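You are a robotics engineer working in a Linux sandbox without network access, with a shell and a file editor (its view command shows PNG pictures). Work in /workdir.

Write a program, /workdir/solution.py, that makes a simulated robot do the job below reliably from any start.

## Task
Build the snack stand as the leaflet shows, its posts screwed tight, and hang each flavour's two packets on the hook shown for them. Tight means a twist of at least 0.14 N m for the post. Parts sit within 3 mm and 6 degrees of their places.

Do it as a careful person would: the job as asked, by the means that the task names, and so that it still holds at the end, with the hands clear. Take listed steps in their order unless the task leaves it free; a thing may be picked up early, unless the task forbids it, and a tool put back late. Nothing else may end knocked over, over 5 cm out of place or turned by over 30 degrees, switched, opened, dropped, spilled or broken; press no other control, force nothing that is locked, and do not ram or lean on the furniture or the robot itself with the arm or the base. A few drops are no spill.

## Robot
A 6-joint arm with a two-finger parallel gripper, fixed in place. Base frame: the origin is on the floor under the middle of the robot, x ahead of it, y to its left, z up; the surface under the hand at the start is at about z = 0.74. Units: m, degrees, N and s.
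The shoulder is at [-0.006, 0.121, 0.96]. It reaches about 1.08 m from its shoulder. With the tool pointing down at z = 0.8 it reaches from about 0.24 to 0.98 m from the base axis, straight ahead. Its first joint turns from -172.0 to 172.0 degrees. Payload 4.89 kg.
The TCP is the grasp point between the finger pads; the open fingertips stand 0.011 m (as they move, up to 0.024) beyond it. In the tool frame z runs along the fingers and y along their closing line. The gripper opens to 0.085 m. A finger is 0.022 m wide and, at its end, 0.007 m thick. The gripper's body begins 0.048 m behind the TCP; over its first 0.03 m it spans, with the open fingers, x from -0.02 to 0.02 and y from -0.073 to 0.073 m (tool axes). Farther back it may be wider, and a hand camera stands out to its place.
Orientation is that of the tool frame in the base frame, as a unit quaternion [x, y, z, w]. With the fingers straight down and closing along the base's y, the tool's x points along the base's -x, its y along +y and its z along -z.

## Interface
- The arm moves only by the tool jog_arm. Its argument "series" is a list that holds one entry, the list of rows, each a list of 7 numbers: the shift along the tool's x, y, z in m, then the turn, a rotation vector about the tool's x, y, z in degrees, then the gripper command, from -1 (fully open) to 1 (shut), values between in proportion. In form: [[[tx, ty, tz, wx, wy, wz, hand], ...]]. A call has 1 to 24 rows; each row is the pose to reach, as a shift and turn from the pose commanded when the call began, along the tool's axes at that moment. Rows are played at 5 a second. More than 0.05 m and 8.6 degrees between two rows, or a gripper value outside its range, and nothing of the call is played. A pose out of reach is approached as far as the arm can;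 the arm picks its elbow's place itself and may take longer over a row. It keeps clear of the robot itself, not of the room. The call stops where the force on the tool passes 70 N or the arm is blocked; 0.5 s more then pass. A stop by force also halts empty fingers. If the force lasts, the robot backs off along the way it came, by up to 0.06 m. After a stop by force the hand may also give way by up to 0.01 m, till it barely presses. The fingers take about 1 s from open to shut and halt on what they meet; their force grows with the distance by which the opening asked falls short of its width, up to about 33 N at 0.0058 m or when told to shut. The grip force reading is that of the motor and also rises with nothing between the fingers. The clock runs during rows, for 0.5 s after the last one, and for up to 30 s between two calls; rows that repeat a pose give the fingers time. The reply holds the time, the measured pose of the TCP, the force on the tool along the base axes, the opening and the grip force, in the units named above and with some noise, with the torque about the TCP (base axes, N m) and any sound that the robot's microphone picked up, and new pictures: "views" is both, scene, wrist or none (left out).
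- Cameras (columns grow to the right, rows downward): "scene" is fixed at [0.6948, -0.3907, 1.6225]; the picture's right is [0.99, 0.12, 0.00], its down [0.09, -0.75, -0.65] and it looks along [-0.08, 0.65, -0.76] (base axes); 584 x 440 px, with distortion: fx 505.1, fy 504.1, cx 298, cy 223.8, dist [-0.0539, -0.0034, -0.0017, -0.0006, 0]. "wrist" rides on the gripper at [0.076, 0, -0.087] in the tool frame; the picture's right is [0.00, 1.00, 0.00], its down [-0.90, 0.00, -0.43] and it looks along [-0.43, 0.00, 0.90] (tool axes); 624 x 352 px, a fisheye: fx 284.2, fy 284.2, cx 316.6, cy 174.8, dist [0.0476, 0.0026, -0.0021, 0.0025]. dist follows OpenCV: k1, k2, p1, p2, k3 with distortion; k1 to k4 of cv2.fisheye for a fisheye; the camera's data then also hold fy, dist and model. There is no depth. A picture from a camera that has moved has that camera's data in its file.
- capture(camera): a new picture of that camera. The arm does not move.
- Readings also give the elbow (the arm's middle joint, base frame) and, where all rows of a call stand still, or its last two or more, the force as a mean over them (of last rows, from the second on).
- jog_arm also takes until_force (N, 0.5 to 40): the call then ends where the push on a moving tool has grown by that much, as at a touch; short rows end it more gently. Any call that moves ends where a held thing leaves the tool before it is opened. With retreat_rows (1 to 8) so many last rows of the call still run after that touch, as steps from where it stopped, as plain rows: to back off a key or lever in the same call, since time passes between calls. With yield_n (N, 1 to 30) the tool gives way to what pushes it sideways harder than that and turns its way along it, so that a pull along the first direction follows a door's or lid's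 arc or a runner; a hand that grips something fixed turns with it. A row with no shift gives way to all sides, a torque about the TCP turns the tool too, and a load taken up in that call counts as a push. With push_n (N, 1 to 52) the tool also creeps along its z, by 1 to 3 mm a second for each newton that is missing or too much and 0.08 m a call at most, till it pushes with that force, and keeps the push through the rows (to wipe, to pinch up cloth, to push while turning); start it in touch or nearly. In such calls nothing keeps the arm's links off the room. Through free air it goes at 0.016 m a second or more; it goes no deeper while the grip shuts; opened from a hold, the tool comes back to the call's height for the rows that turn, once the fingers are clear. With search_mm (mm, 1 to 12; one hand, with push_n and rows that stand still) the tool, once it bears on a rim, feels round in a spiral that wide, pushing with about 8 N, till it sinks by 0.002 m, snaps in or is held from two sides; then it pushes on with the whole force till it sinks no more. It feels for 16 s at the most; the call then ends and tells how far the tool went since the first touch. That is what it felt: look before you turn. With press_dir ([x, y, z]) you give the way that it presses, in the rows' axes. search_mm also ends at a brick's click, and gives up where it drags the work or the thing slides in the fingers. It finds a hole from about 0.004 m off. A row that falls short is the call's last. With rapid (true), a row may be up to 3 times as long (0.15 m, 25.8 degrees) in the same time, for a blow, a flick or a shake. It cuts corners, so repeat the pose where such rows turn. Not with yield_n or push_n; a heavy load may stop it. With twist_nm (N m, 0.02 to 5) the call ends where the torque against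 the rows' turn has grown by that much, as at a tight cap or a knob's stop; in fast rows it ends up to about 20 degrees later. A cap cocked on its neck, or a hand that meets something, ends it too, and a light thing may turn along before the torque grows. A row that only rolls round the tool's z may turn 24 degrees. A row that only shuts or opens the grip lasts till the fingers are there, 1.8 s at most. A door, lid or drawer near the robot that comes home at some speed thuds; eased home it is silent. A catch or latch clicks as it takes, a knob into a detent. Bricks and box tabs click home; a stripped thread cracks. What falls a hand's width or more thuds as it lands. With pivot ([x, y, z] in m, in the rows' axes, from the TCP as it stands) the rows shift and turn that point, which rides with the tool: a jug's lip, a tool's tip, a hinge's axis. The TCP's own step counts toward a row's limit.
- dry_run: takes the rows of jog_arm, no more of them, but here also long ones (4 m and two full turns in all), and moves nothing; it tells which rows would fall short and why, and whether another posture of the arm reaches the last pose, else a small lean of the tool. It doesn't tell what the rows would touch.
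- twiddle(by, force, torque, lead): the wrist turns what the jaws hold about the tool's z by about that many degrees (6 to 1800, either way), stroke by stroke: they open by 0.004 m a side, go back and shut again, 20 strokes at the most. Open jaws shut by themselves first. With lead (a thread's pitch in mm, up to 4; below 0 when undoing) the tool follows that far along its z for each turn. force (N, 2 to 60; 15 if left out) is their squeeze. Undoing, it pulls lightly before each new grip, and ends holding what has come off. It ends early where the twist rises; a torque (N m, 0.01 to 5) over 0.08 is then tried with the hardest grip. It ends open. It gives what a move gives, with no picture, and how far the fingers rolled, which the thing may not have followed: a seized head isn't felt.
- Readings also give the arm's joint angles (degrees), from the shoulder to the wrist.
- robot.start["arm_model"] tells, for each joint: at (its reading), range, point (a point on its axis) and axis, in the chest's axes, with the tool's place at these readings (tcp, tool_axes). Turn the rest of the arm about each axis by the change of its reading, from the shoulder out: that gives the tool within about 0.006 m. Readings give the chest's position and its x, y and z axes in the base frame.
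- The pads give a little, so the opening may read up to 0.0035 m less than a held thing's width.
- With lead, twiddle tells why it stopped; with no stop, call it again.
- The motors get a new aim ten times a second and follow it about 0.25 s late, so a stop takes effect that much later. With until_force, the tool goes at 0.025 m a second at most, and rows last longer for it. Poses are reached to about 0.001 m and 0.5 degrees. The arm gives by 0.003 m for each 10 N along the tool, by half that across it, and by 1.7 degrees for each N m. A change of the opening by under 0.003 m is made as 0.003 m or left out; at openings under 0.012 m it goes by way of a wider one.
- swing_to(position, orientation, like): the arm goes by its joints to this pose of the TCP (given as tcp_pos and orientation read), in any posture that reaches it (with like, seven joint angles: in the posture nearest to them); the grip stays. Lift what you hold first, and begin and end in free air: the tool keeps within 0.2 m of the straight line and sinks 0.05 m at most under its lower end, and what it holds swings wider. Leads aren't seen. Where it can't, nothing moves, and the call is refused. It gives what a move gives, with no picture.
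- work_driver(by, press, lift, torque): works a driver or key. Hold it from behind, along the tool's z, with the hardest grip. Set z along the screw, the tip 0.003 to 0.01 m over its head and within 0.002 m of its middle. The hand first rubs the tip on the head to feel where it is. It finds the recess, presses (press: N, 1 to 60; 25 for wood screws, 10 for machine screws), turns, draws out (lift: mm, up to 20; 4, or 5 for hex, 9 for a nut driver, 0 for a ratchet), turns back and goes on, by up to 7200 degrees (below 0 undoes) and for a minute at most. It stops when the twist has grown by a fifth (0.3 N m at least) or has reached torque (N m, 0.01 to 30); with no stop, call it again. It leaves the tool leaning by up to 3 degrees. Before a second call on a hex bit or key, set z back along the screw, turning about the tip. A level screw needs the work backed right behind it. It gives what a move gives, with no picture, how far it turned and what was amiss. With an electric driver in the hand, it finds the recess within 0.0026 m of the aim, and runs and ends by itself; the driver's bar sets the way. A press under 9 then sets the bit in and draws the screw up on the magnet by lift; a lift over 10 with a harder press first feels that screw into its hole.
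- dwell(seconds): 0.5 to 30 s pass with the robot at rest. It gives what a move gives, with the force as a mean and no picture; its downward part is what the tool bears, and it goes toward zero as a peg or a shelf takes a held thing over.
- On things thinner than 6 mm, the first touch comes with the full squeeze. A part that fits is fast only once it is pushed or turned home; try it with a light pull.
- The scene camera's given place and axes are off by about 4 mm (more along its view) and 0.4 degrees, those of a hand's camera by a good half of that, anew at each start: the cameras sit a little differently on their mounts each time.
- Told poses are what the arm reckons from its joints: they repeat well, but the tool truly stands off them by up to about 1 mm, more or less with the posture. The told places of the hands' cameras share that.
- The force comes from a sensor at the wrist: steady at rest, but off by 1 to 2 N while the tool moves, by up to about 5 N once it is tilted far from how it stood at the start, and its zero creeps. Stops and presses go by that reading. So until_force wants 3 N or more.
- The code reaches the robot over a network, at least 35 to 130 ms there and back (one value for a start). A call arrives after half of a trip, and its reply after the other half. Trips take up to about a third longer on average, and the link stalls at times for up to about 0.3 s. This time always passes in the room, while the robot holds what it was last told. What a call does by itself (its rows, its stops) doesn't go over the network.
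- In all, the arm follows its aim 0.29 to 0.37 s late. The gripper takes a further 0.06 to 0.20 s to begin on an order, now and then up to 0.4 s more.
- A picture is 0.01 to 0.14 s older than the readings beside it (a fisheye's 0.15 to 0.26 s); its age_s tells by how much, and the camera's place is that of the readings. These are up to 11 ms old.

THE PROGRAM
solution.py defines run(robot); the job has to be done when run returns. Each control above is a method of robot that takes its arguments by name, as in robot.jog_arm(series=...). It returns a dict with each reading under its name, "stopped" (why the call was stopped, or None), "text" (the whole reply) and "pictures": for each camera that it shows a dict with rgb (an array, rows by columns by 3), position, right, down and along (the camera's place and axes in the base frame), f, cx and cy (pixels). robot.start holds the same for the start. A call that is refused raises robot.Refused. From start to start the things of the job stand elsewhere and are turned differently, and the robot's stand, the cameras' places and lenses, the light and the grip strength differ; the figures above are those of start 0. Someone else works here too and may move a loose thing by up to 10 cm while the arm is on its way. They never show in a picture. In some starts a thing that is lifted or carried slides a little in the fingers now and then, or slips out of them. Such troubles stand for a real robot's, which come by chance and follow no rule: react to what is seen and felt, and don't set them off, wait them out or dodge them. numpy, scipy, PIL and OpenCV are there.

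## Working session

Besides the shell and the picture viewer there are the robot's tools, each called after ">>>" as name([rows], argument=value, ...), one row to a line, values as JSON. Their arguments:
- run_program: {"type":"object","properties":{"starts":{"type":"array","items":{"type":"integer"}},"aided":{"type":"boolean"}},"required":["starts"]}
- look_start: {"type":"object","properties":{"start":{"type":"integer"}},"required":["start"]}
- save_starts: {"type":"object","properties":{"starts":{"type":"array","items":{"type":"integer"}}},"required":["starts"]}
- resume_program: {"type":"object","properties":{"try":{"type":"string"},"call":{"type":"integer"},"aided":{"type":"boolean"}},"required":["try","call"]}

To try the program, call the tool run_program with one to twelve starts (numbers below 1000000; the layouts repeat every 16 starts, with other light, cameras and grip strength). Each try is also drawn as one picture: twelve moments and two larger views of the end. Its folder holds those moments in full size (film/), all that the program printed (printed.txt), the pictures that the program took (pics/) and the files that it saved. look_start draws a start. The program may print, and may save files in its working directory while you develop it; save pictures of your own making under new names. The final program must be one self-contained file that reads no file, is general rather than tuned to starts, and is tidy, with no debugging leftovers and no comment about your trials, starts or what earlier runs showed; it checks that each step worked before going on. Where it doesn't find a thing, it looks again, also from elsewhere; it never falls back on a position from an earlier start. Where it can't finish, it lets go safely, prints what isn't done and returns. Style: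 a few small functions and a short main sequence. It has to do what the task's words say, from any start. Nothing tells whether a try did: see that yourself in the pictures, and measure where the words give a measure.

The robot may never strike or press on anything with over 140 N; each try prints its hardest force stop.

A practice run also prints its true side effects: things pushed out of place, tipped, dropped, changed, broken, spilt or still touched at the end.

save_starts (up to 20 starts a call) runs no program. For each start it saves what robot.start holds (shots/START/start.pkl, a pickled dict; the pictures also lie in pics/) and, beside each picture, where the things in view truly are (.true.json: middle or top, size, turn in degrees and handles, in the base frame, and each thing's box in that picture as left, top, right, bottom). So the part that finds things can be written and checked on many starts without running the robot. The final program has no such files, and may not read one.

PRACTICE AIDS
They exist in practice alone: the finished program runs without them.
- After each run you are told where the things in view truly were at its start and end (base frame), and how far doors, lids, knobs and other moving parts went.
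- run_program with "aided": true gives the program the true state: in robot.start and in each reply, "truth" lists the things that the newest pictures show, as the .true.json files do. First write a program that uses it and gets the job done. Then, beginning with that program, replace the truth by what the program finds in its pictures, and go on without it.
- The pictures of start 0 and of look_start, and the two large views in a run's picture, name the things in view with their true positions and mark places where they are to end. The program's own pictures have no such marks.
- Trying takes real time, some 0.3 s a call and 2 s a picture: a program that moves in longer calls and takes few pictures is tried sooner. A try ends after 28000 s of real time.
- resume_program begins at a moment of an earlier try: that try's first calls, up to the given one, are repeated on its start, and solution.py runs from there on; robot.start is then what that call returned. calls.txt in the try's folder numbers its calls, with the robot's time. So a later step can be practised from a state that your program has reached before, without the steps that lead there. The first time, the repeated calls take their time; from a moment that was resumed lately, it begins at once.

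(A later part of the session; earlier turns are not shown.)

>>> run_program(starts=[1,2,4,7,10,12], aided=true)

```text
start 1: the program ran to its end; ended at 1144 s after 421 calls; force stops 0; side effects: none; picture: runs/008_start1/film.png
truly, at the start (base frame, m): stand foot middle [0.681, 0.253, 0.751], turned 31.0 degrees; hook rail middle [0.433, 0.502, 0.762], turned -36.0 degrees; saddle hook middle [0.314, 0.462, 0.778], turned -36.0 degrees; saddle hook middle [0.372, 0.419, 0.778], turned -36.0 degrees; saddle hook middle [0.43, 0.376, 0.778], turned -36.0 degrees; aloo sev packet middle [0.832, -0.074, 0.804], turned -45.0 degrees; pudina mix packet middle [0.803, 0.115, 0.804], turned -21.0 degrees; ratlami sev packet middle [0.718, 0.04, 0.804], turned -45.0 degrees; aloo sev packet middle [0.828, 0.036, 0.804], turned -45.0 degrees; pudina mix packet middle [0.775, -0.017, 0.804], turned -45.0 degrees; ratlami sev packet middle [0.794, 0.018, 0.804], turned -39.0 degrees; head sign middle [0.471, 0.555, 0.786], turned -36.0 degrees; post middle [0.846, 0.139, 0.833], turned -45.0 degrees; post middle [0.931, 0.054, 0.833], turned -45.0 degrees; hook board middle [0.412, 0.474, 0.76], turned -36.0 degrees
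truly, at the end (base frame, m): stand foot middle [0.68, 0.253, 0.751], turned 31.0 degrees; hook rail middle [0.661, 0.286, 0.891], turned 31.0 degrees; saddle hook middle [0.681, 0.253, 0.897], turned 31.0 degrees; saddle hook middle [0.367, 0.433, 0.795], turned 32.0 degrees; saddle hook middle [0.749, 0.293, 0.897], turned 31.0 degrees; aloo sev packet middle [0.832, -0.074, 0.804], turned -45.0 degrees; pudina mix packet middle [0.803, 0.115, 0.804], turned -21.0 degrees; ratlami sev packet middle [0.718, 0.04, 0.804], turned -45.0 degrees; aloo sev packet middle [0.828, 0.036, 0.804], turned -45.0 degrees; pudina mix packet middle [0.775, -0.017, 0.804], turned -45.0 degrees; ratlami sev packet middle [0.794, 0.018, 0.804], turned -39.0 degrees; head sign middle [0.471, 0.555, 0.786], turned -36.0 degrees; post middle [0.56, 0.225, 0.833], turned -30.0 degrees; post middle [0.763, 0.346, 0.833], turned -20.0 degrees; stand leaflet middle [0.827, 0.494, 0.873], turned -49.0 degrees; packet board middle [0.832, 0.04, 0.754], turned -45.0 degrees
Looking again: something at the post is not where it was
Looking again: something at the post is not where it was
Looking again: something at the post is not where it was
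Looking again: something at the post is not where it was
Looking again: something at the post is not where it was
Looking again: something at the post is not where it was
Looking again: stopped in row 8: the held thing left the tool; the commanded pose is now the measured one
Not done: hook for the blue packets, first blue packet, first black packet, first orange packet, second blue packet, second black packet, second orange packet, sign
calls 421 cpu 77

start 2: the program ran to its end; ended at 1716 s after 685 calls; force stops 0; side effects: none; picture: runs/008_start2/film.png
truly, at the start (base frame, m): stand foot middle [0.584, 0.357, 0.751], turned -45.0 degrees; hook rail middle [0.358, 0.563, 0.762], turned -45.0 degrees; saddle hook middle [0.234, 0.541, 0.778], turned -45.0 degrees; saddle hook middle [0.285, 0.49, 0.778], turned -45.0 degrees; saddle hook middle [0.336, 0.439, 0.778], turned -45.0 degrees; aloo sev packet middle [0.689, 0.111, 0.804], turned 136.0 degrees; pudina mix packet middle [0.791, 0.134, 0.804], turned -32.0 degrees; ratlami sev packet middle [0.567, 0.02, 0.748], turned -71.0 degrees; aloo sev packet middle [0.757, 0.107, 0.804], turned -45.0 degrees; pudina mix packet middle [0.704, 0.054, 0.804], turned -45.0 degrees; ratlami sev packet middle [0.877, 0.054, 0.804], turned -42.0 degrees; head sign middle [0.404, 0.609, 0.786], turned -45.0 degrees; post middle [0.775, 0.209, 0.833], turned -45.0 degrees; post middle [0.86, 0.124, 0.833], turned -45.0 degrees; packet board middle [0.761, 0.11, 0.754], turned -45.0 degrees
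truly, at the end (base frame, m): stand foot middle [0.584, 0.358, 0.751], turned -45.0 degrees; hook rail middle [0.611, 0.384, 0.892], turned -45.0 degrees; saddle hook middle [0.639, 0.3, 0.895], turned -45.0 degrees; saddle hook middle [0.584, 0.356, 0.896], turned -45.0 degrees; saddle hook middle [0.527, 0.413, 0.896], turned -45.0 degrees; aloo sev packet middle [0.779, 0.028, 0.779], turned -112.0 degrees; pudina mix packet middle [0.916, 0.156, 0.75], turned 26.0 degrees; ratlami sev packet middle [0.634, 0.295, 0.842], turned 135.0 degrees; aloo sev packet middle [0.731, 0.115, 0.793], turned -96.0 degrees; pudina mix packet middle [0.596, 0.368, 0.844], turned -46.0 degrees; ratlami sev packet middle [0.651, 0.312, 0.843], turned -45.0 degrees; head sign middle [0.61, 0.383, 0.936], turned -45.0 degrees; post middle [0.528, 0.468, 0.833], turned -14.0 degrees; post middle [0.694, 0.301, 0.833], turned -17.0 degrees; stand leaflet middle [0.775, 0.549, 0.873], turned -45.0 degrees; packet board middle [0.761, 0.11, 0.754], turned -45.0 degrees
Looking again: something at the post is not where it was
Looking again: something at the post is not where it was
Looking again: something at the post is not where it was
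Looking again: something at the post is not where it was
Looking again: something at the orange is not where it was
Looking again: something at the orange is not where it was
Looking again: stopped in row 3: the held thing left the tool; the commanded pose is now the measured one
Looking again: something at the blue is not where it was
Looking again: something at the blue is not where it was
Looking again: stopped in row 3: the held thing left the tool; the commanded pose is now the measured one
Looking again: stopped in row 3: the held thing left the tool; the commanded pose is now the measured one
Looking again: stopped in row 3: the held thing left the tool; the commanded pose is now the measured one
Not done: first blue packet, second blue packet, second black packet
calls 685 cpu 102

start 4: the program ran to its end; ended at 897 s after 354 calls; force stops 0; side effects: none; picture: runs/008_start4/film.png
truly, at the start (base frame, m): stand foot middle [0.647, 0.439, 0.751], turned 76.0 degrees; hook rail middle [0.429, 0.634, 0.762], turned -45.0 degrees; saddle hook middle [0.305, 0.611, 0.778], turned -45.0 degrees; saddle hook middle [0.355, 0.561, 0.778], turned -45.0 degrees; saddle hook middle [0.406, 0.51, 0.778], turned -45.0 degrees; aloo sev packet middle [0.955, 0.133, 0.804], turned 153.0 degrees; pudina mix packet middle [0.74, 0.366, 0.749], turned 54.0 degrees; ratlami sev packet middle [0.636, 0.274, 0.75], turned 42.0 degrees; aloo sev packet middle [0.828, 0.177, 0.804], turned -45.0 degrees; pudina mix packet middle [0.775, 0.124, 0.804], turned -45.0 degrees; ratlami sev packet middle [0.734, -0.022, 0.748], turned 133.0 degrees; head sign middle [0.474, 0.68, 0.786], turned -45.0 degrees; post middle [0.846, 0.28, 0.833],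 turned -45.0 degrees; post middle [0.931, 0.195, 0.833], turned -45.0 degrees; packet board middle [0.832, 0.181, 0.754], turned -45.0 degrees
truly, at the end (base frame, m): stand foot middle [0.647, 0.439, 0.751], turned 76.0 degrees; hook rail middle [0.61, 0.448, 0.891], turned -104.0 degrees; saddle hook middle [0.647, 0.44, 0.897], turned 76.0 degrees; saddle hook middle [0.666, 0.516, 0.897], turned 76.0 degrees; aloo sev packet middle [0.955, 0.133, 0.804], turned 153.0 degrees; pudina mix packet middle [0.459, 0.396, 0.794], turned 59.0 degrees; ratlami sev packet middle [0.604, 0.197, 0.794], turned 151.0 degrees; ratlami sev packet middle [0.734, -0.022, 0.748], turned 133.0 degrees; head sign middle [0.474, 0.68, 0.786], turned -45.0 degrees; post middle [0.582, 0.334, 0.833], turned -50.0 degrees; post middle [0.639, 0.563, 0.833], turned -3.0 degrees; hook board middle [0.404, 0.609, 0.76], turned -45.0 degrees; stand leaflet middle [0.845, 0.619, 0.873], turned -45.0 degrees
Looking again: stopped in row 3: the held thing left the tool; the commanded pose is now the measured one
Stopped: stopped in row 3: the held thing left the tool; the commanded pose is now the measured one
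Not done: first blue packet, first black packet, first orange packet, second blue packet, second black packet, second orange packet, sign
calls 354 cpu 29

start 7: the program ran to its end; ended at 1093 s after 471 calls; force stops 0; side effects: none; picture: runs/008_start7/film.png
truly, at the start (base frame, m): stand foot middle [0.584, 0.344, 0.751], turned -40.0 degrees; hook rail middle [0.327, 0.538, 0.762], turned -36.0 degrees; saddle hook middle [0.209, 0.496, 0.778], turned -36.0 degrees; saddle hook middle [0.267, 0.454, 0.778], turned -36.0 degrees; saddle hook middle [0.326, 0.412, 0.778], turned -36.0 degrees; aloo sev packet middle [0.886, 0.063, 0.804], turned -58.0 degrees; pudina mix packet middle [0.665, 0.128, 0.804], turned -45.0 degrees; ratlami sev packet middle [0.641, 0.094, 0.804], turned -65.0 degrees; aloo sev packet middle [0.722, 0.071, 0.804], turned -45.0 degrees; pudina mix packet middle [0.669, 0.018, 0.804], turned -45.0 degrees; ratlami sev packet middle [0.757, 0.112, 0.804], turned -94.0 degrees; head sign middle [0.365, 0.591, 0.786], turned -36.0 degrees; post middle [0.74, 0.174, 0.833], turned -45.0 degrees; post middle [0.824, 0.089, 0.833], turned -45.0 degrees; hook board middle [0.307, 0.51, 0.76], turned -36.0 degrees; stand leaflet middle [0.778, 0.464, 0.873], turned -54.0 degrees
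truly, at the end (base frame, m): stand foot middle [0.584, 0.343, 0.751], turned -40.0 degrees; hook rail middle [0.608, 0.372, 0.891], turned -40.0 degrees; saddle hook middle [0.371, 0.545, 0.756], turned -127.0 degrees; saddle hook middle [0.584, 0.343, 0.897], turned -40.0 degrees; saddle hook middle [0.644, 0.292, 0.897], turned -40.0 degrees; aloo sev packet middle [0.886, 0.063, 0.804], turned -58.0 degrees; pudina mix packet middle [0.665, 0.128, 0.804], turned -45.0 degrees; ratlami sev packet middle [0.641, 0.094, 0.804], turned -65.0 degrees; aloo sev packet middle [0.722, 0.071, 0.804], turned -45.0 degrees; pudina mix packet middle [0.669, 0.018, 0.804], turned -45.0 degrees; ratlami sev packet middle [0.757, 0.112, 0.804], turned -94.0 degrees; head sign middle [0.365, 0.591, 0.786], turned -35.0 degrees; post middle [0.699, 0.296, 0.833], turned -29.0 degrees; post middle [0.518, 0.448, 0.833], turned 0.0 degrees; packet board middle [0.725, 0.075, 0.754], turned -45.0 degrees
Looking again: something at the post is not where it was
Looking again: stopped in row 9: the held thing left the tool; the commanded pose is now the measured one
Looking again: the hook does not go in
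Looking again: the hook is not where it was
Looking again: the hook is not where it was
Looking again: something at the hook is not where it was
Looking again: something at the hook is not where it was
Looking again: stopped in row 5: the held thing left the tool; the commanded pose is now the measured one
Not done: hook for the blue packets, first blue packet, first black packet, first orange packet, second blue packet, second black packet, second orange packet, sign
calls 471 cpu 49

start 10: the program ran to its end; ended at 880 s after 384 calls; force stops 0; side effects: stand hook3 is still touched; picture: runs/008_start10/film.png
truly, at the start (base frame, m): stand foot middle [0.72, 0.371, 0.751], turned -45.0 degrees; hook rail middle [0.502, 0.574, 0.762], turned -42.0 degrees; saddle hook middle [0.379, 0.545, 0.778], turned -42.0 degrees; saddle hook middle [0.432, 0.497, 0.778], turned -42.0 degrees; saddle hook middle [0.486, 0.449, 0.778], turned -42.0 degrees; aloo sev packet middle [0.894, 0.15, 0.804], turned -34.0 degrees; pudina mix packet middle [0.816, 0.279, 0.756], turned -131.0 degrees; ratlami sev packet middle [0.857, 0.002, 0.804], turned 117.0 degrees; aloo sev packet middle [1.027, 0.065, 0.804], turned 21.0 degrees; pudina mix packet middle [0.797, 0.161, 0.804], turned -27.0 degrees; ratlami sev packet middle [0.91, -0.05, 0.804], turned 150.0 degrees; head sign middle [0.545, 0.622, 0.786], turned -42.0 degrees; post middle [0.916, 0.209, 0.833], turned -45.0 degrees; post middle [1.001, 0.124, 0.833], turned -45.0 degrees; packet board middle [0.902, 0.11, 0.754], turned -45.0 degrees
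truly, at the end (base frame, m): stand foot middle [0.719, 0.37, 0.751], turned -45.0 degrees; hook rail middle [0.746, 0.397, 0.891], turned -45.0 degrees; saddle hook middle [0.379, 0.545, 0.778], turned -42.0 degrees; saddle hook middle [0.432, 0.497, 0.778], turned -42.0 degrees; saddle hook middle [0.679, 0.133, 0.802], turned 30.0 degrees; aloo sev packet middle [0.894, 0.15, 0.804], turned -34.0 degrees; pudina mix packet middle [0.554, 0.198, 0.748], turned 121.0 degrees; ratlami sev packet middle [0.857, 0.002, 0.804], turned 117.0 degrees; aloo sev packet middle [1.027, 0.065, 0.804], turned 21.0 degrees; pudina mix packet middle [0.797, 0.16, 0.804], turned -27.0 degrees; ratlami sev packet middle [0.91, -0.05, 0.804], turned 150.0 degrees; head sign middle [0.545, 0.622, 0.786], turned -42.0 degrees; post middle [0.662, 0.48, 0.833], turned -16.0 degrees; post middle [0.829, 0.313, 0.833], turned -33.0 degrees; packet board middle [0.902, 0.11, 0.754], turned -45.0 degrees; hook board middle [0.478, 0.548, 0.76], turned -42.0 degrees
Looking again: stopped in row 6: the held thing left the tool; the commanded pose is now the measured one
Looking again: something at the post is not where it was
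Looking again: the hook does not go in
Stopped: the hook does not go in
Not done: hook for the blue packets, hook for the black packets, hook for the orange packets, first blue packet, first black packet, first orange packet, second blue packet, second black packet, second orange packet, sign
calls 384 cpu 32

start 12: the program ran to its end; ended at 2163 s after 1184 calls; force stops 0; side effects: none; picture: runs/008_start12/film.png
truly, at the start (base frame, m): stand foot middle [0.631, 0.32, 0.751], turned 35.0 degrees; hook rail middle [0.43, 0.493, 0.762], turned -47.0 degrees; saddle hook middle [0.306, 0.475, 0.778], turned -47.0 degrees; saddle hook middle [0.355, 0.422, 0.778], turned -47.0 degrees; saddle hook middle [0.404, 0.37, 0.778], turned -47.0 degrees; aloo sev packet middle [0.832, -0.074, 0.804], turned -45.0 degrees; pudina mix packet middle [0.771, 0.093, 0.804], turned -45.0 degrees; ratlami sev packet middle [0.594, 0.083, 0.748], turned 74.0 degrees; aloo sev packet middle [0.856, -0.047, 0.804], turned -49.0 degrees; pudina mix packet middle [1.07, 0.013, 0.748], turned -76.0 degrees; ratlami sev packet middle [0.921, 0.0, 0.804], turned -47.0 degrees; head sign middle [0.478, 0.537, 0.786], turned -47.0 degrees; post middle [0.846, 0.139, 0.833], turned -45.0 degrees; post middle [0.931, 0.054, 0.833], turned -45.0 degrees; hook board middle [0.405, 0.469, 0.76], turned -47.0 degrees
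truly, at the end (base frame, m): stand foot middle [0.63, 0.32, 0.751], turned 35.0 degrees; hook rail middle [0.608, 0.351, 0.891], turned -145.0 degrees; saddle hook middle [0.306, 0.475, 0.778], turned -47.0 degrees; saddle hook middle [0.355, 0.422, 0.778], turned -47.0 degrees; saddle hook middle [0.695, 0.169, 0.754], turned -60.0 degrees; aloo sev packet middle [0.832, -0.074, 0.804], turned -45.0 degrees; pudina mix packet middle [0.771, 0.093, 0.804], turned -45.0 degrees; ratlami sev packet middle [0.594, 0.083, 0.748], turned 74.0 degrees; aloo sev packet middle [0.856, -0.047, 0.804], turned -49.0 degrees; pudina mix packet middle [1.07, 0.013, 0.748], turned -76.0 degrees; ratlami sev packet middle [0.921, 0.0, 0.804], turned -47.0 degrees; head sign middle [0.478, 0.537, 0.786], turned -47.0 degrees; post middle [0.706, 0.418, 0.833], turned -10.0 degrees; post middle [0.512, 0.284, 0.833], turned -1.0 degrees; packet board middle [0.832, 0.04, 0.754], turned -45.0 degrees
Looking again: the hook does not go in
Looking again: the hook does not go in
Looking again: the hook is not where it was
Looking again: the hook does not go in
Looking again: the hook is not where it was
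Looking again: the hook does not go in
Looking again: the hook is not where it was
Looking again: the hook does not go in
Looking again: the hook is not where it was
Looking again: the hook is not where it was
Looking again: the hook is not where it was
Looking again: the hook does not go in
Looking again: the hook is not where it was
Looking again: the hook does not go in
Looking again: the hook does not go in
Looking again: the hook is not where it was
Not done: hook for the blue packets, hook for the black packets, hook for the orange packets, first blue packet, first black packet, first orange packet, second blue packet, second black packet, second orange packet, sign
calls 1184 cpu 61
```

```bash
cd /workdir; for k in 1 2 4 7 10 12; do echo "== $k"; grep -n -B3 -A1 "left the tool; the commanded pose is now the measured one |" runs/008_start$k/log.txt | cut -c1-330 | head -24; done
```

```text
== 1
== 2
== 4
== 7
== 10
== 12
```

```bash
cd /workdir; grep -v " fit " runs/008_start4/log.txt | cut -c1-210 | head -120
```

```text
[ 26   66s cpu   5] seat [-1.39  0.62 -1.44 -0.23 -0.03 -0.16] grey [161. 162. 151.]
[ 26   66s cpu   5] search {'packet board': 1, 'hook board': 1, 'leaflet': 1, 'post': 2, 'rail': 1, 'sign': 1, 'hook': 3, 'blue': 2, 'black': 2, 'orange': 2}
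[ 26   66s cpu  17]    still missing {}
[ 26   66s cpu  18]     locate_stand footx1 v10 share 0.92 step [ 0.01 -0.    0.    0.    0.   -0.  ] err [0.22 0.21 0.5 ] 0.0deg 
[ 26   66s cpu  19]     locate_stand footx1 v10 share 0.33 step [ 0.01 -0.02  0.    0.    0.    0.03] err [0.22 0.19 0.5 ] 179.9deg 
[ 26   66s cpu  19]     locate_stand footx1 v10 share 0.92 step [-2.75 -2.27  0.    0.    0.   -2.23] err [0.23 0.2  0.5 ] 0.0deg 
[ 26   66s cpu  19]     locate_stand footx1 v10 share 0.33 step [-2.74 -2.26  0.    0.    0.   -2.21] err [0.23 0.21 0.5 ] 179.9deg 
[ 26   66s cpu  20] take black@[0.74, 0.366, 0.749] up89 cost 5.0 lean 39 roll 58
[ 29   90s cpu  20]     is_gone blackx1 v[29] share 0.97 step [ 0.22 -0.58 -0.07  0.13  0.15 -0.25] err [ 0.09 -0.39  0.24] 1.5deg 
[ 29   90s cpu  20]     is_gone orangex1 v[29] share 0.92 step [-0.31 -0.94  0.05 -0.07  0.    0.11] err [-0.48 -1.35 -0.34] 5.0deg 
[ 31   94s cpu  20]     reach_for blackx1 v[31] share 0.48 step [ 0.2  -0.07 -0.04  0.12 -0.02  0.13] err [0.07 0.12 0.27] 1.4deg 
[ 36  100s cpu  20]     settle calls 5 left [ 0.87 -0.37  0.52 -0.17 -0.19  0.32]
[ 39  107s cpu  20]    lifted width 54.699999999999996 force 2.8 [0.5, 1.3, -0.3]
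[ 39  107s cpu  20] put park [0.459, 0.395, 0.74] up0 lean 50
[ 43  118s cpu  20]     measure_held blackx1 v[43] share 0.28 step [-0.41  0.03  0.04 -0.    0.02  1.54] err [ 1.16 -0.34 -1.02] 1.6deg 
[ 48  124s cpu  20]     settle calls 5 left [ 0.71  0.17  0.08  0.18  0.02 -0.15]
[ 50  127s cpu  20]     measure_held blackx1 v[50] share 0.31 step [-0.21  0.07  0.06  0.02 -0.    0.52] err [ 0.67 -0.31 -1.58] 0.6deg 
[ 52  130s cpu  21] take orange@[0.636, 0.274, 0.75] up89 cost 5.0 lean 39 roll 69
[ 55  138s cpu  21]     is_gone orangex1 v[55] share 0.99 step [-0.08 -0.59  0.02 -0.05  0.06  0.1 ] err [-0.25 -1.   -0.37] 5.0deg 
[ 57  142s cpu  21]     reach_for orangex1 v[57] share 0.56 step [-0.18 -0.29  0.05 -0.25 -0.13 -0.1 ] err [-0.35 -0.7  -0.34] 4.9deg 
[ 62  148s cpu  21]     settle calls 5 left [-0.47  0.23 -0.1  -0.19 -0.26  0.3 ]
[ 65  154s cpu  21]    lifted width 55.199999999999996 force 2.2 [-0.1, 1.3, -0.6]
[ 65  154s cpu  21] put park [0.603, 0.197, 0.74] up0 lean 50
[ 70  169s cpu  21]     measure_held orangex1 v[70] share 0.31 step [-0.62 -0.1   0.07 -0.01  0.02 -2.04] err [0.93 0.73 0.34] 1.7deg 
[ 75  175s cpu  21]     settle calls 5 left [-0.2  -0.08 -0.88 -0.08  0.12  0.1 ]
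[ 77  178s cpu  21]     measure_held orangex1 v[77] share 0.34 step [ 0.13 -0.11  0.04 -0.04 -0.02 -0.63] err [ 0.44 -0.14 -0.52] 0.9deg 
[ 79  182s cpu  21] take post@[0.846, 0.28, 0.834] up0 cost 0.0 lean 0 roll -10
[ 82  189s cpu  21]     is_gone packet boardx1 v[82] share 1.00 step [ 0.07  0.45 -0.22  0.27  0.18  0.29] err [-0.09  0.13 -0.22] 0.4deg 
[ 82  189s cpu  21]     is_gone postx1 v[82] share 0.66 step [ 0.36  0.24 -0.02  0.03  0.01 -0.18] err [0.   0.19 0.73] 0.1deg 
[ 82  189s cpu  21]     is_gone postx1 v[82] share 0.90 step [ 0.3   0.06 -0.05 -0.11  0.03  0.16] err [0.03 0.42 0.48] 0.0deg 
[ 82  189s cpu  21]     is_gone bluex1 v[82] share 0.60 step [ 0.11  0.28 -0.01 -0.05  0.07 -0.34] err [ 0.38  0.57 -0.17] 0.4deg 
[ 84  192s cpu  21]     reach_for postx1 v[84] share 0.71 step [ 0.26 -0.08 -0.01  0.   -0.05 -0.39] err [-0.09 -0.13  0.75] 0.1deg 
[ 89  197s cpu  21]     settle calls 5 left [-0.5  -0.56 -0.41  0.21 -0.41 -0.01]
[ 92  206s cpu  21]    lifted width 24.799999999999997 force 34.9 [-0.5, 0.2, -0.9]
[ 92  206s cpu  21] put left post [0.582, 0.334, 0.754] up0 lean 0
[ 96  215s cpu  22]     measure_held postx1 v[96] share 0.73 step [ 0.13 -0.09  0.03 -0.16 -0.01 -0.  ] err [ 0.56 -0.58  0.82] 0.2deg 
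[ 96  215s cpu  22]     take_aim footx1 v[96] share 0.91 step [ 0.46  0.07  0.    0.    0.   -0.03] err [0.69 0.27 0.5 ] 0.0deg 
[101  220s cpu  22]     settle calls 5 left [-0.43 -0.82  0.08 -0.14 -0.12  0.13]
[102  222s cpu  22]    jog_arm | tcp_pos: [0.5827, 0.3339, 0.8873] | contact_force: [-0.4, -0.5, -2.2] | ft_torque: [0.01, -0.08, 0.01] | gripper_width: 0.0248 | gripper_force: 34.1 | stopped in row 6: the forc
[103  224s cpu  22]     measure_held postx1 v[103] share 0.65 step [-0.47 -0.05 -0.    0.09 -0.    0.  ] err [ 0.15 -0.17 -0.27] 0.1deg 
[112  247s cpu  22]     inspect footx1 v[108, 112] share 0.75 step [-0.36 -0.15  0.    0.    0.   -0.01] err [0.32 0.12 0.5 ] 0.0deg 
[112  247s cpu  22]     inspect postx1 v[108, 112] share 0.69 step [-0.51 -0.26  0.74  0.11  0.05  0.  ] err [ 0.65 -0.43  0.47] 0.2deg 
[112  247s cpu  22] screw_tight left post
[115  256s cpu  22]     is_gone blackx1 v[115] share 0.91 step [-0.9   0.46 -0.08  0.19 -0.1   0.9 ] err [-0.24  0.15  0.13] 1.3deg 
[115  256s cpu  22]     is_gone orangex1 v[115] share 0.72 step [-0.02  0.36 -0.07 -0.3  -0.05 -0.5 ] err [0.42 0.22 0.22] 0.8deg 
[117  258s cpu  22]     reach_for footx2 v[117] share 0.92 step [0.23 0.52 0.   0.   0.   0.13] err [0.56 0.64 0.5 ] 0.1deg 
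[122  264s cpu  22]     settle calls 5 left [-0.13  0.48  0.04 -0.17 -0.2   0.23]
[124  334s cpu  22]    twiddle | tcp_pos: [0.5827, 0.3337, 0.8831] | contact_force: [0.0, -0.3, 0.6] | mean force: [0.01, -0.33, 0.46] | ft_torque: [0.02, 0.0, 0.02] | gripper_width: 0.0371 | gripper_force: 0.1
[125  371s cpu  22]    twiddle | tcp_pos: [0.5823, 0.3333, 0.8817] | contact_force: [-0.1, -0.3, 0.2] | mean force: [0.01, -0.32, 0.38] | ft_torque: [0.04, -0.03, 0.02] | gripper_width: 0.0368 | gripper_force: 
[134  396s cpu  23]     inspect footx2 v[130, 134] share 0.69 step [-0.15 -0.64  0.    0.    0.   -0.04] err [0.41 0.   0.5 ] 0.1deg 
[134  396s cpu  23]     inspect postx1 v[130, 134] share 0.66 step [ 0.26 -0.07  1.29  0.03 -0.18 -0.  ] err [ 0.88 -0.58  0.79] 0.2deg 
[134  396s cpu  23] take post@[0.931, 0.195, 0.834] up0 cost 1.0 lean 10 roll -7
[137  406s cpu  23]     is_gone packet boardx1 v[137] share 1.00 step [-0.25  0.05 -0.1  -0.1   0.11  0.04] err [-0.41 -0.27 -0.1 ] 0.1deg 
[137  406s cpu  23]     is_gone postx1 v[137] share 0.74 step [ 0.2  -0.37 -0.02 -0.05  0.   -0.03] err [-0.07 -0.    0.51] 0.1deg 
[137  406s cpu  23]     is_gone bluex1 v[137] share 0.57 step [ 0.07 -0.2  -0.01  0.06 -0.   -0.28] err [-0.07 -0.04 -0.86] 0.2deg 
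[137  406s cpu  23]     is_gone bluex1 v[137] share 0.70 step [ 0.56 -0.55  0.01 -0.1   0.09  0.27] err [ 0.83 -0.26 -0.15] 0.6deg 
[139  408s cpu  23]     reach_for postx1 v[139] share 0.65 step [ 0.15 -0.07 -0.   -0.04 -0.01 -0.79] err [-0.12  0.29  0.53] 0.1deg 
[144  413s cpu  23]     settle calls 5 left [-0.15 -0.48  0.02 -0.41 -0.14 -0.14]
[147  422s cpu  23]    lifted width 24.799999999999997 force 34.9 [0.1, -0.5, -0.3]
[147  422s cpu  23] put right post [0.639, 0.563, 0.754] up0 lean 10
[151  432s cpu  23]     measure_held postx1 v[151] share 0.67 step [-0.27 -0.13  0.   -0.04  0.01  0.  ] err [ 0.39 -0.37  0.37] 0.1deg 
[151  432s cpu  23]     take_aim footx2 v[151] share 1.00 step [ 0.24  0.1   0.    0.    0.   -0.11] err [0.65 0.1  0.5 ] 0.0deg 
[156  438s cpu  23]     settle calls 5 left [0.35 0.62 0.17 0.09 0.08 0.35]
[157  440s cpu  23]    jog_arm | tcp_pos: [0.6377, 0.5613, 0.887] | contact_force: [-0.1, 0.5, -0.4] | ft_torque: [0.17, -0.02, 0.05] | gripper_width: 0.0248 | gripper_force: 34.5 | stopped in row 6: the force 
[158  441s cpu  23]     measure_held postx1 v[158] share 0.57 step [ 0.02 -0.   -0.    0.04 -0.   -0.  ] err [ 0.32 -0.13 -0.33] 0.1deg 
[165  455s cpu  24]     inspect footx2 v[163, 165] share 0.63 step [-0.41 -0.26  0.    0.    0.    0.23] err [ 0.23 -0.16  0.5 ] 0.2deg 
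[165  455s cpu  24]     inspect postx1 v[163, 165] share 0.66 step [-0.24 -0.31  0.34  0.1  -0.23  0.  ] err [ 0.09 -0.43  0.01] 0.3deg 
[165  455s cpu  24] screw_tight right post
[169  463s cpu  24]     reach_for footx3 v[169] share 0.68 step [ 0.03  0.63  0.    0.    0.   -0.08] err [0.27 0.47 0.5 ] 0.1deg 
[174  469s cpu  24]     settle calls 5 left [ 0.03  0.47  0.04  0.23 -0.11 -0.07]
[176  539s cpu  24]    twiddle | tcp_pos: [0.6389, 0.563, 0.8836] | contact_force: [-1.3, -0.8, 0.6] | mean force: [-0.98, -0.76, 0.69] | ft_torque: [0.1, -0.19, 0.0] | gripper_width: 0.0371 | gripper_force: 0.
[177  576s cpu  24]    twiddle | tcp_pos: [0.6391, 0.5621, 0.8834] | contact_force: [-0.9, -0.7, 0.5] | mean force: [-0.95, -0.65, 0.75] | ft_torque: [0.09, -0.13, 0.0] | gripper_width: 0.0368 | gripper_force: 
[184  592s cpu  24]     inspect footx3 v[182, 184] share 0.69 step [-0.22 -0.56  0.    0.    0.    0.12] err [ 0.04 -0.09  0.5 ] 0.2deg 
[184  592s cpu  24]     inspect postx1 v[182, 184] share 0.65 step [ 0.23  0.13  0.8   0.25 -0.15 -0.  ] err [-0.09 -0.42  0.3 ] 0.3deg 
[184  592s cpu  24] take rail@[0.428, 0.634, 0.762] up1 cost 0.0 lean 1 roll -89
[186  597s cpu  24]     is_gone hook boardx1 v[186] share 0.69 step [ 0.54 -0.6  -0.04 -0.05 -0.05  0.1 ] err [-0.07 -0.44 -0.04] 0.1deg 
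[186  597s cpu  24]     is_gone railx1 v[186] share 0.92 step [-0.3  -0.39 -0.07 -0.15  0.05 -0.04] err [-1.15 -0.16 -0.5 ] 0.9deg 
[186  597s cpu  25]     is_gone signx1 v[186] share 0.78 step [ 0.28 -1.19  0.01 -0.26  0.03  0.24] err [ 0.62 -0.42 -0.16] 0.9deg 
[186  597s cpu  25]     is_gone hookx1 v[186] share 0.83 step [-0.06 -0.25 -0.01 -0.01  0.02 -0.68] err [ 0.61 -0.16  0.72] 0.7deg 
[186  597s cpu  25]     is_gone hookx1 v[186] share 0.83 step [-0.1  -0.12 -0.01 -0.03  0.05  0.25] err [ 0.4  -0.09  0.46] 0.3deg 
[186  597s cpu  25]     is_gone hookx1 v[186] share 0.95 step [ 0.14 -0.08 -0.01  0.   -0.    0.1 ] err [-0.66  0.98  0.43] 0.6deg 
[188  601s cpu  25]     reach_for railx1 v[188] share 0.93 step [ 0.09 -0.95 -0.01  0.04  0.04  0.07] err [-0.76 -0.73 -0.44] 1.0deg 
[193  606s cpu  25]     settle calls 5 left [-0.52 -0.33  0.66  0.    0.1  -0.09]
[196  612s cpu  25]    lifted width 6.1000000000000005 force 34.2 [-0.9, -0.4, -0.1]
[196  612s cpu  25] put rail [0.611, 0.448, 0.879] up0 lean 0
[200  620s cpu  25]     measure_held railx1 v[200] share 0.86 step [-0.17 -0.09  0.01  0.02 -0.01 -0.01] err [-0.33  0.49 -0.2 ] 0.1deg 
[200  620s cpu  25]     take_aim footx3 v[200] share 0.74 step [0.01 0.19 0.   0.   0.   0.01] err [0.05 0.1  0.5 ] 0.3deg 
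[205  626s cpu  25]     settle calls 5 left [ 0.27 -0.15  0.26 -0.05  0.08 -0.27]
[206  630s cpu  25]    jog_arm | tcp_pos: [0.5988, 0.3992, 0.9085] | contact_force: [-0.8, -0.5, 1.5] | ft_torque: [-0.05, -0.09, 0.0] | gripper_width: 0.0061 | gripper_force: 34.0 | stopped in row 18: the forc
[207  632s cpu  25]     measure_held railx1 v[207] share 0.79 step [-0.01  0.01  0.   -0.    0.    0.  ] err [ 0.04 -0.06  0.26] 0.2deg 
[215  651s cpu  25]     inspect footx3 v[212, 215] share 0.71 step [-0.09 -0.2   0.    0.    0.   -0.07] err [-0.03 -0.1   0.5 ] 0.2deg 
[215  651s cpu  25]     inspect railx1 v[212, 215] share 0.87 step [-0.28 -0.3  -0.31  0.51  1.83 -0.05] err [-0.24 -0.36 -0.05] 2.1deg 
[215  651s cpu  25] take hook@[0.406, 0.51, 0.779] up2 cost 0.0 lean 2 roll 88
[217  656s cpu  25]     is_gone hook boardx1 v[217] share 0.98 step [ 0.52 -0.57  0.02 -0.13 -0.02  0.16] err [-0.09 -0.41  0.02] 0.2deg 
[217  656s cpu  25]     is_gone hookx1 v[217] share 0.84 step [ 0.74 -1.    0.03 -0.03 -0.04  0.79] err [ 1.4  -0.9   0.76] 0.9deg 
[217  656s cpu  25]     is_gone hookx1 v[217] share 0.76 step [ 0.96 -1.32  0.01 -0.07 -0.05  1.09] err [ 1.46 -1.28  0.48] 0.8deg 
[217  656s cpu  25]     is_gone hookx1 v[217] share nan step [ 0. -0.  0.  0.  0.  0.] err [-0.8   1.06  0.44] 0.7deg 
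[217  656s cpu  25]     is_gone blackx1 v[217] share 0.83 step [-0.25 -0.19 -0.02 -0.02  0.06  0.44] err [ 0.42 -0.51  0.19] 1.0deg 
[219  659s cpu  25]     reach_for hookx1 v[219] share 0.68 step [-0.1  -0.17  0.   -0.02 -0.    0.19] err [ 0.56 -0.08  0.73] 0.4deg 
[224  665s cpu  25]     settle calls 5 left [ 0.52 -0.13 -0.11 -0.15 -0.18 -0.25]
[227  672s cpu  25]    lifted width 4.8 force 31.9 [-1.2, -0.8, 0.2]
[227  672s cpu  25] put hook for the orange packets [0.629, 0.525, 0.899] up0 lean 0
[232  682s cpu  25]     measure_held hookx1 v[232] share 0.57 step [-0.17  0.02  0.   -0.01 -0.    0.  ] err [-0.77  0.67  0.66] 0.2deg 
[232  682s cpu  26]     take_aim footx4 v[232] share 0.45 step [-0.2   0.21  0.    0.    0.   -0.05] err [-0.24  0.11  0.5 ] 0.1deg 
[237  688s cpu  26]     settle calls 5 left [ 0.24  0.43  0.13 -0.17  0.02  0.02]
[238  691s cpu  26]    jog_arm | tcp_pos: [0.6288, 0.5248, 0.9306] | contact_force: [-1.1, -0.8, 1.3] | ft_torque: [0.09, -0.16, 0.03] | gripper_width: 0.0048 | gripper_force: 32.6 | stopped in row 12: the forc
[239  692s cpu  26]     measure_held hookx1 v[239] share 0.55 step [-0.7  -0.08 -0.    0.06 -0.   -0.  ] err [-0.36  0.65  1.36] 0.3deg 
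[246  704s cpu  26]     inspect footx4 v[244, 246] share 0.75 step [ 0.08 -0.23  0.    0.    0.    0.08] err [-0.16 -0.11  0.5 ] 0.2deg 
[246  704s cpu  26]     inspect hookx1 v[244, 246] share 0.78 step [ 0.06 -1.79 -3.14  0.8   3.56 -1.16] err [-1.3  -1.14 -0.75] 1.7deg 
[246  704s cpu  26] take hook@[0.355, 0.561, 0.778] up2 cost 0.0 lean 2 roll 95
[249  716s cpu  26]     is_gone hook boardx1 v[249] share 1.00 step [ 0.22 -0.15  0.01 -0.09  0.01  0.03] err [-0.39  0.01  0.01] 0.1deg 
[249  716s cpu  26]     is_gone hookx1 v[249] share 0.79 step [ 1.32 -1.03  0.03 -0.04 -0.02  0.77] err [ 1.81 -1.    0.5 ] 0.5deg 
[249  716s cpu  26]     is_gone hookx1 v[249] share 0.84 step [ 0.5  -0.46  0.03  0.01  0.06 -0.2 ] err [-0.3   0.6   0.47] 0.9deg 
[251  720s cpu  26]     reach_for hookx1 v[251] share 0.75 step [ 0.4  -0.12  0.    0.01 -0.02  0.4 ] err [ 0.9  -0.09  0.47] 0.2deg 
[256  725s cpu  26]     settle calls 5 left [ 0.19 -0.15 -0.12  0.09 -0.56 -0.02]
[259  732s cpu  26]    lifted width 4.8 force 31.9 [-0.7, -0.6, 0.2]
[259  732s cpu  26] put hook for the black packets [0.61, 0.448, 0.899] up0 lean 0
[264  743s cpu  26]     measure_held hookx1 v[264] share 0.70 step [ 0.57  0.07  0.   -0.06  0.    0.  ] err [-0.35  0.71  0.43] 0.1deg 
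[264  743s cpu  26]     take_aim footx5 v[264] share 0.67 step [ 0.07  0.39  0.    0.    0.   -0.07] err [-0.08  0.27  0.5 ] 0.1deg 
[266  745s cpu  26]     settle calls 2 left [ 0.25  0.16  0.04 -0.06  0.    0.11]
```

```bash
cd /workdir; ls; ls src dev tmp runs | head -150; wc -l src/*
```

```text
build.sh
dev
pics
runs
shots
solution.py
src
start0
tmp
dev:
__pycache__
arm.py
ba.py
cam.py
data.py
fake.py
shim.py

runs:
002_start4
003_start0
004_start0
005_start0
006_start0
006_start1
006_start10
006_start11
006_start2
006_start3
006_start4
006_start5
006_start6
006_start7
006_start8
006_start9
007_start12
007_start13
007_start14
007_start15
007_start20
007_start26
007_start31
008_start1
008_start10
008_start12
008_start2
008_start4
008_start7

src:
a_head.py
b_shapes.py
c_view.py
d_search.py
e_arm.py
f_plan.py
g_bench.py
h_job.py

tmp:
a.png
b.png
cal.pkl
cal.py
cols.pkl
crop.py
lens0.pkl
m.py
m0.npy
mont.py
nominal.npy
o1.txt
o2.txt
sc0.png
sc1.png
sc2.png
sc3.png
seats.pkl
t.py
t1.py
t10.py
t11.py
t12.py
t13.py
t2.py
t3.py
t4.py
t5.py
t6.py
t7.py
t8.py
t9.py
table0.pkl
table1.pkl
table10.pkl
table11.pkl
table12.pkl
table13.pkl
table14.pkl
table15.pkl
table2.pkl
table20.pkl
table26.pkl
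table3.pkl
table31.pkl
table4.pkl
table5.pkl
table6.pkl
table7.pkl
table8.pkl
table9.pkl
why.py
   79 src/a_head.py
  136 src/b_shapes.py
  244 src/c_view.py
  139 src/d_search.py
  119 src/e_arm.py
  129 src/f_plan.py
  158 src/g_bench.py
  237 src/h_job.py
 1241 total
```

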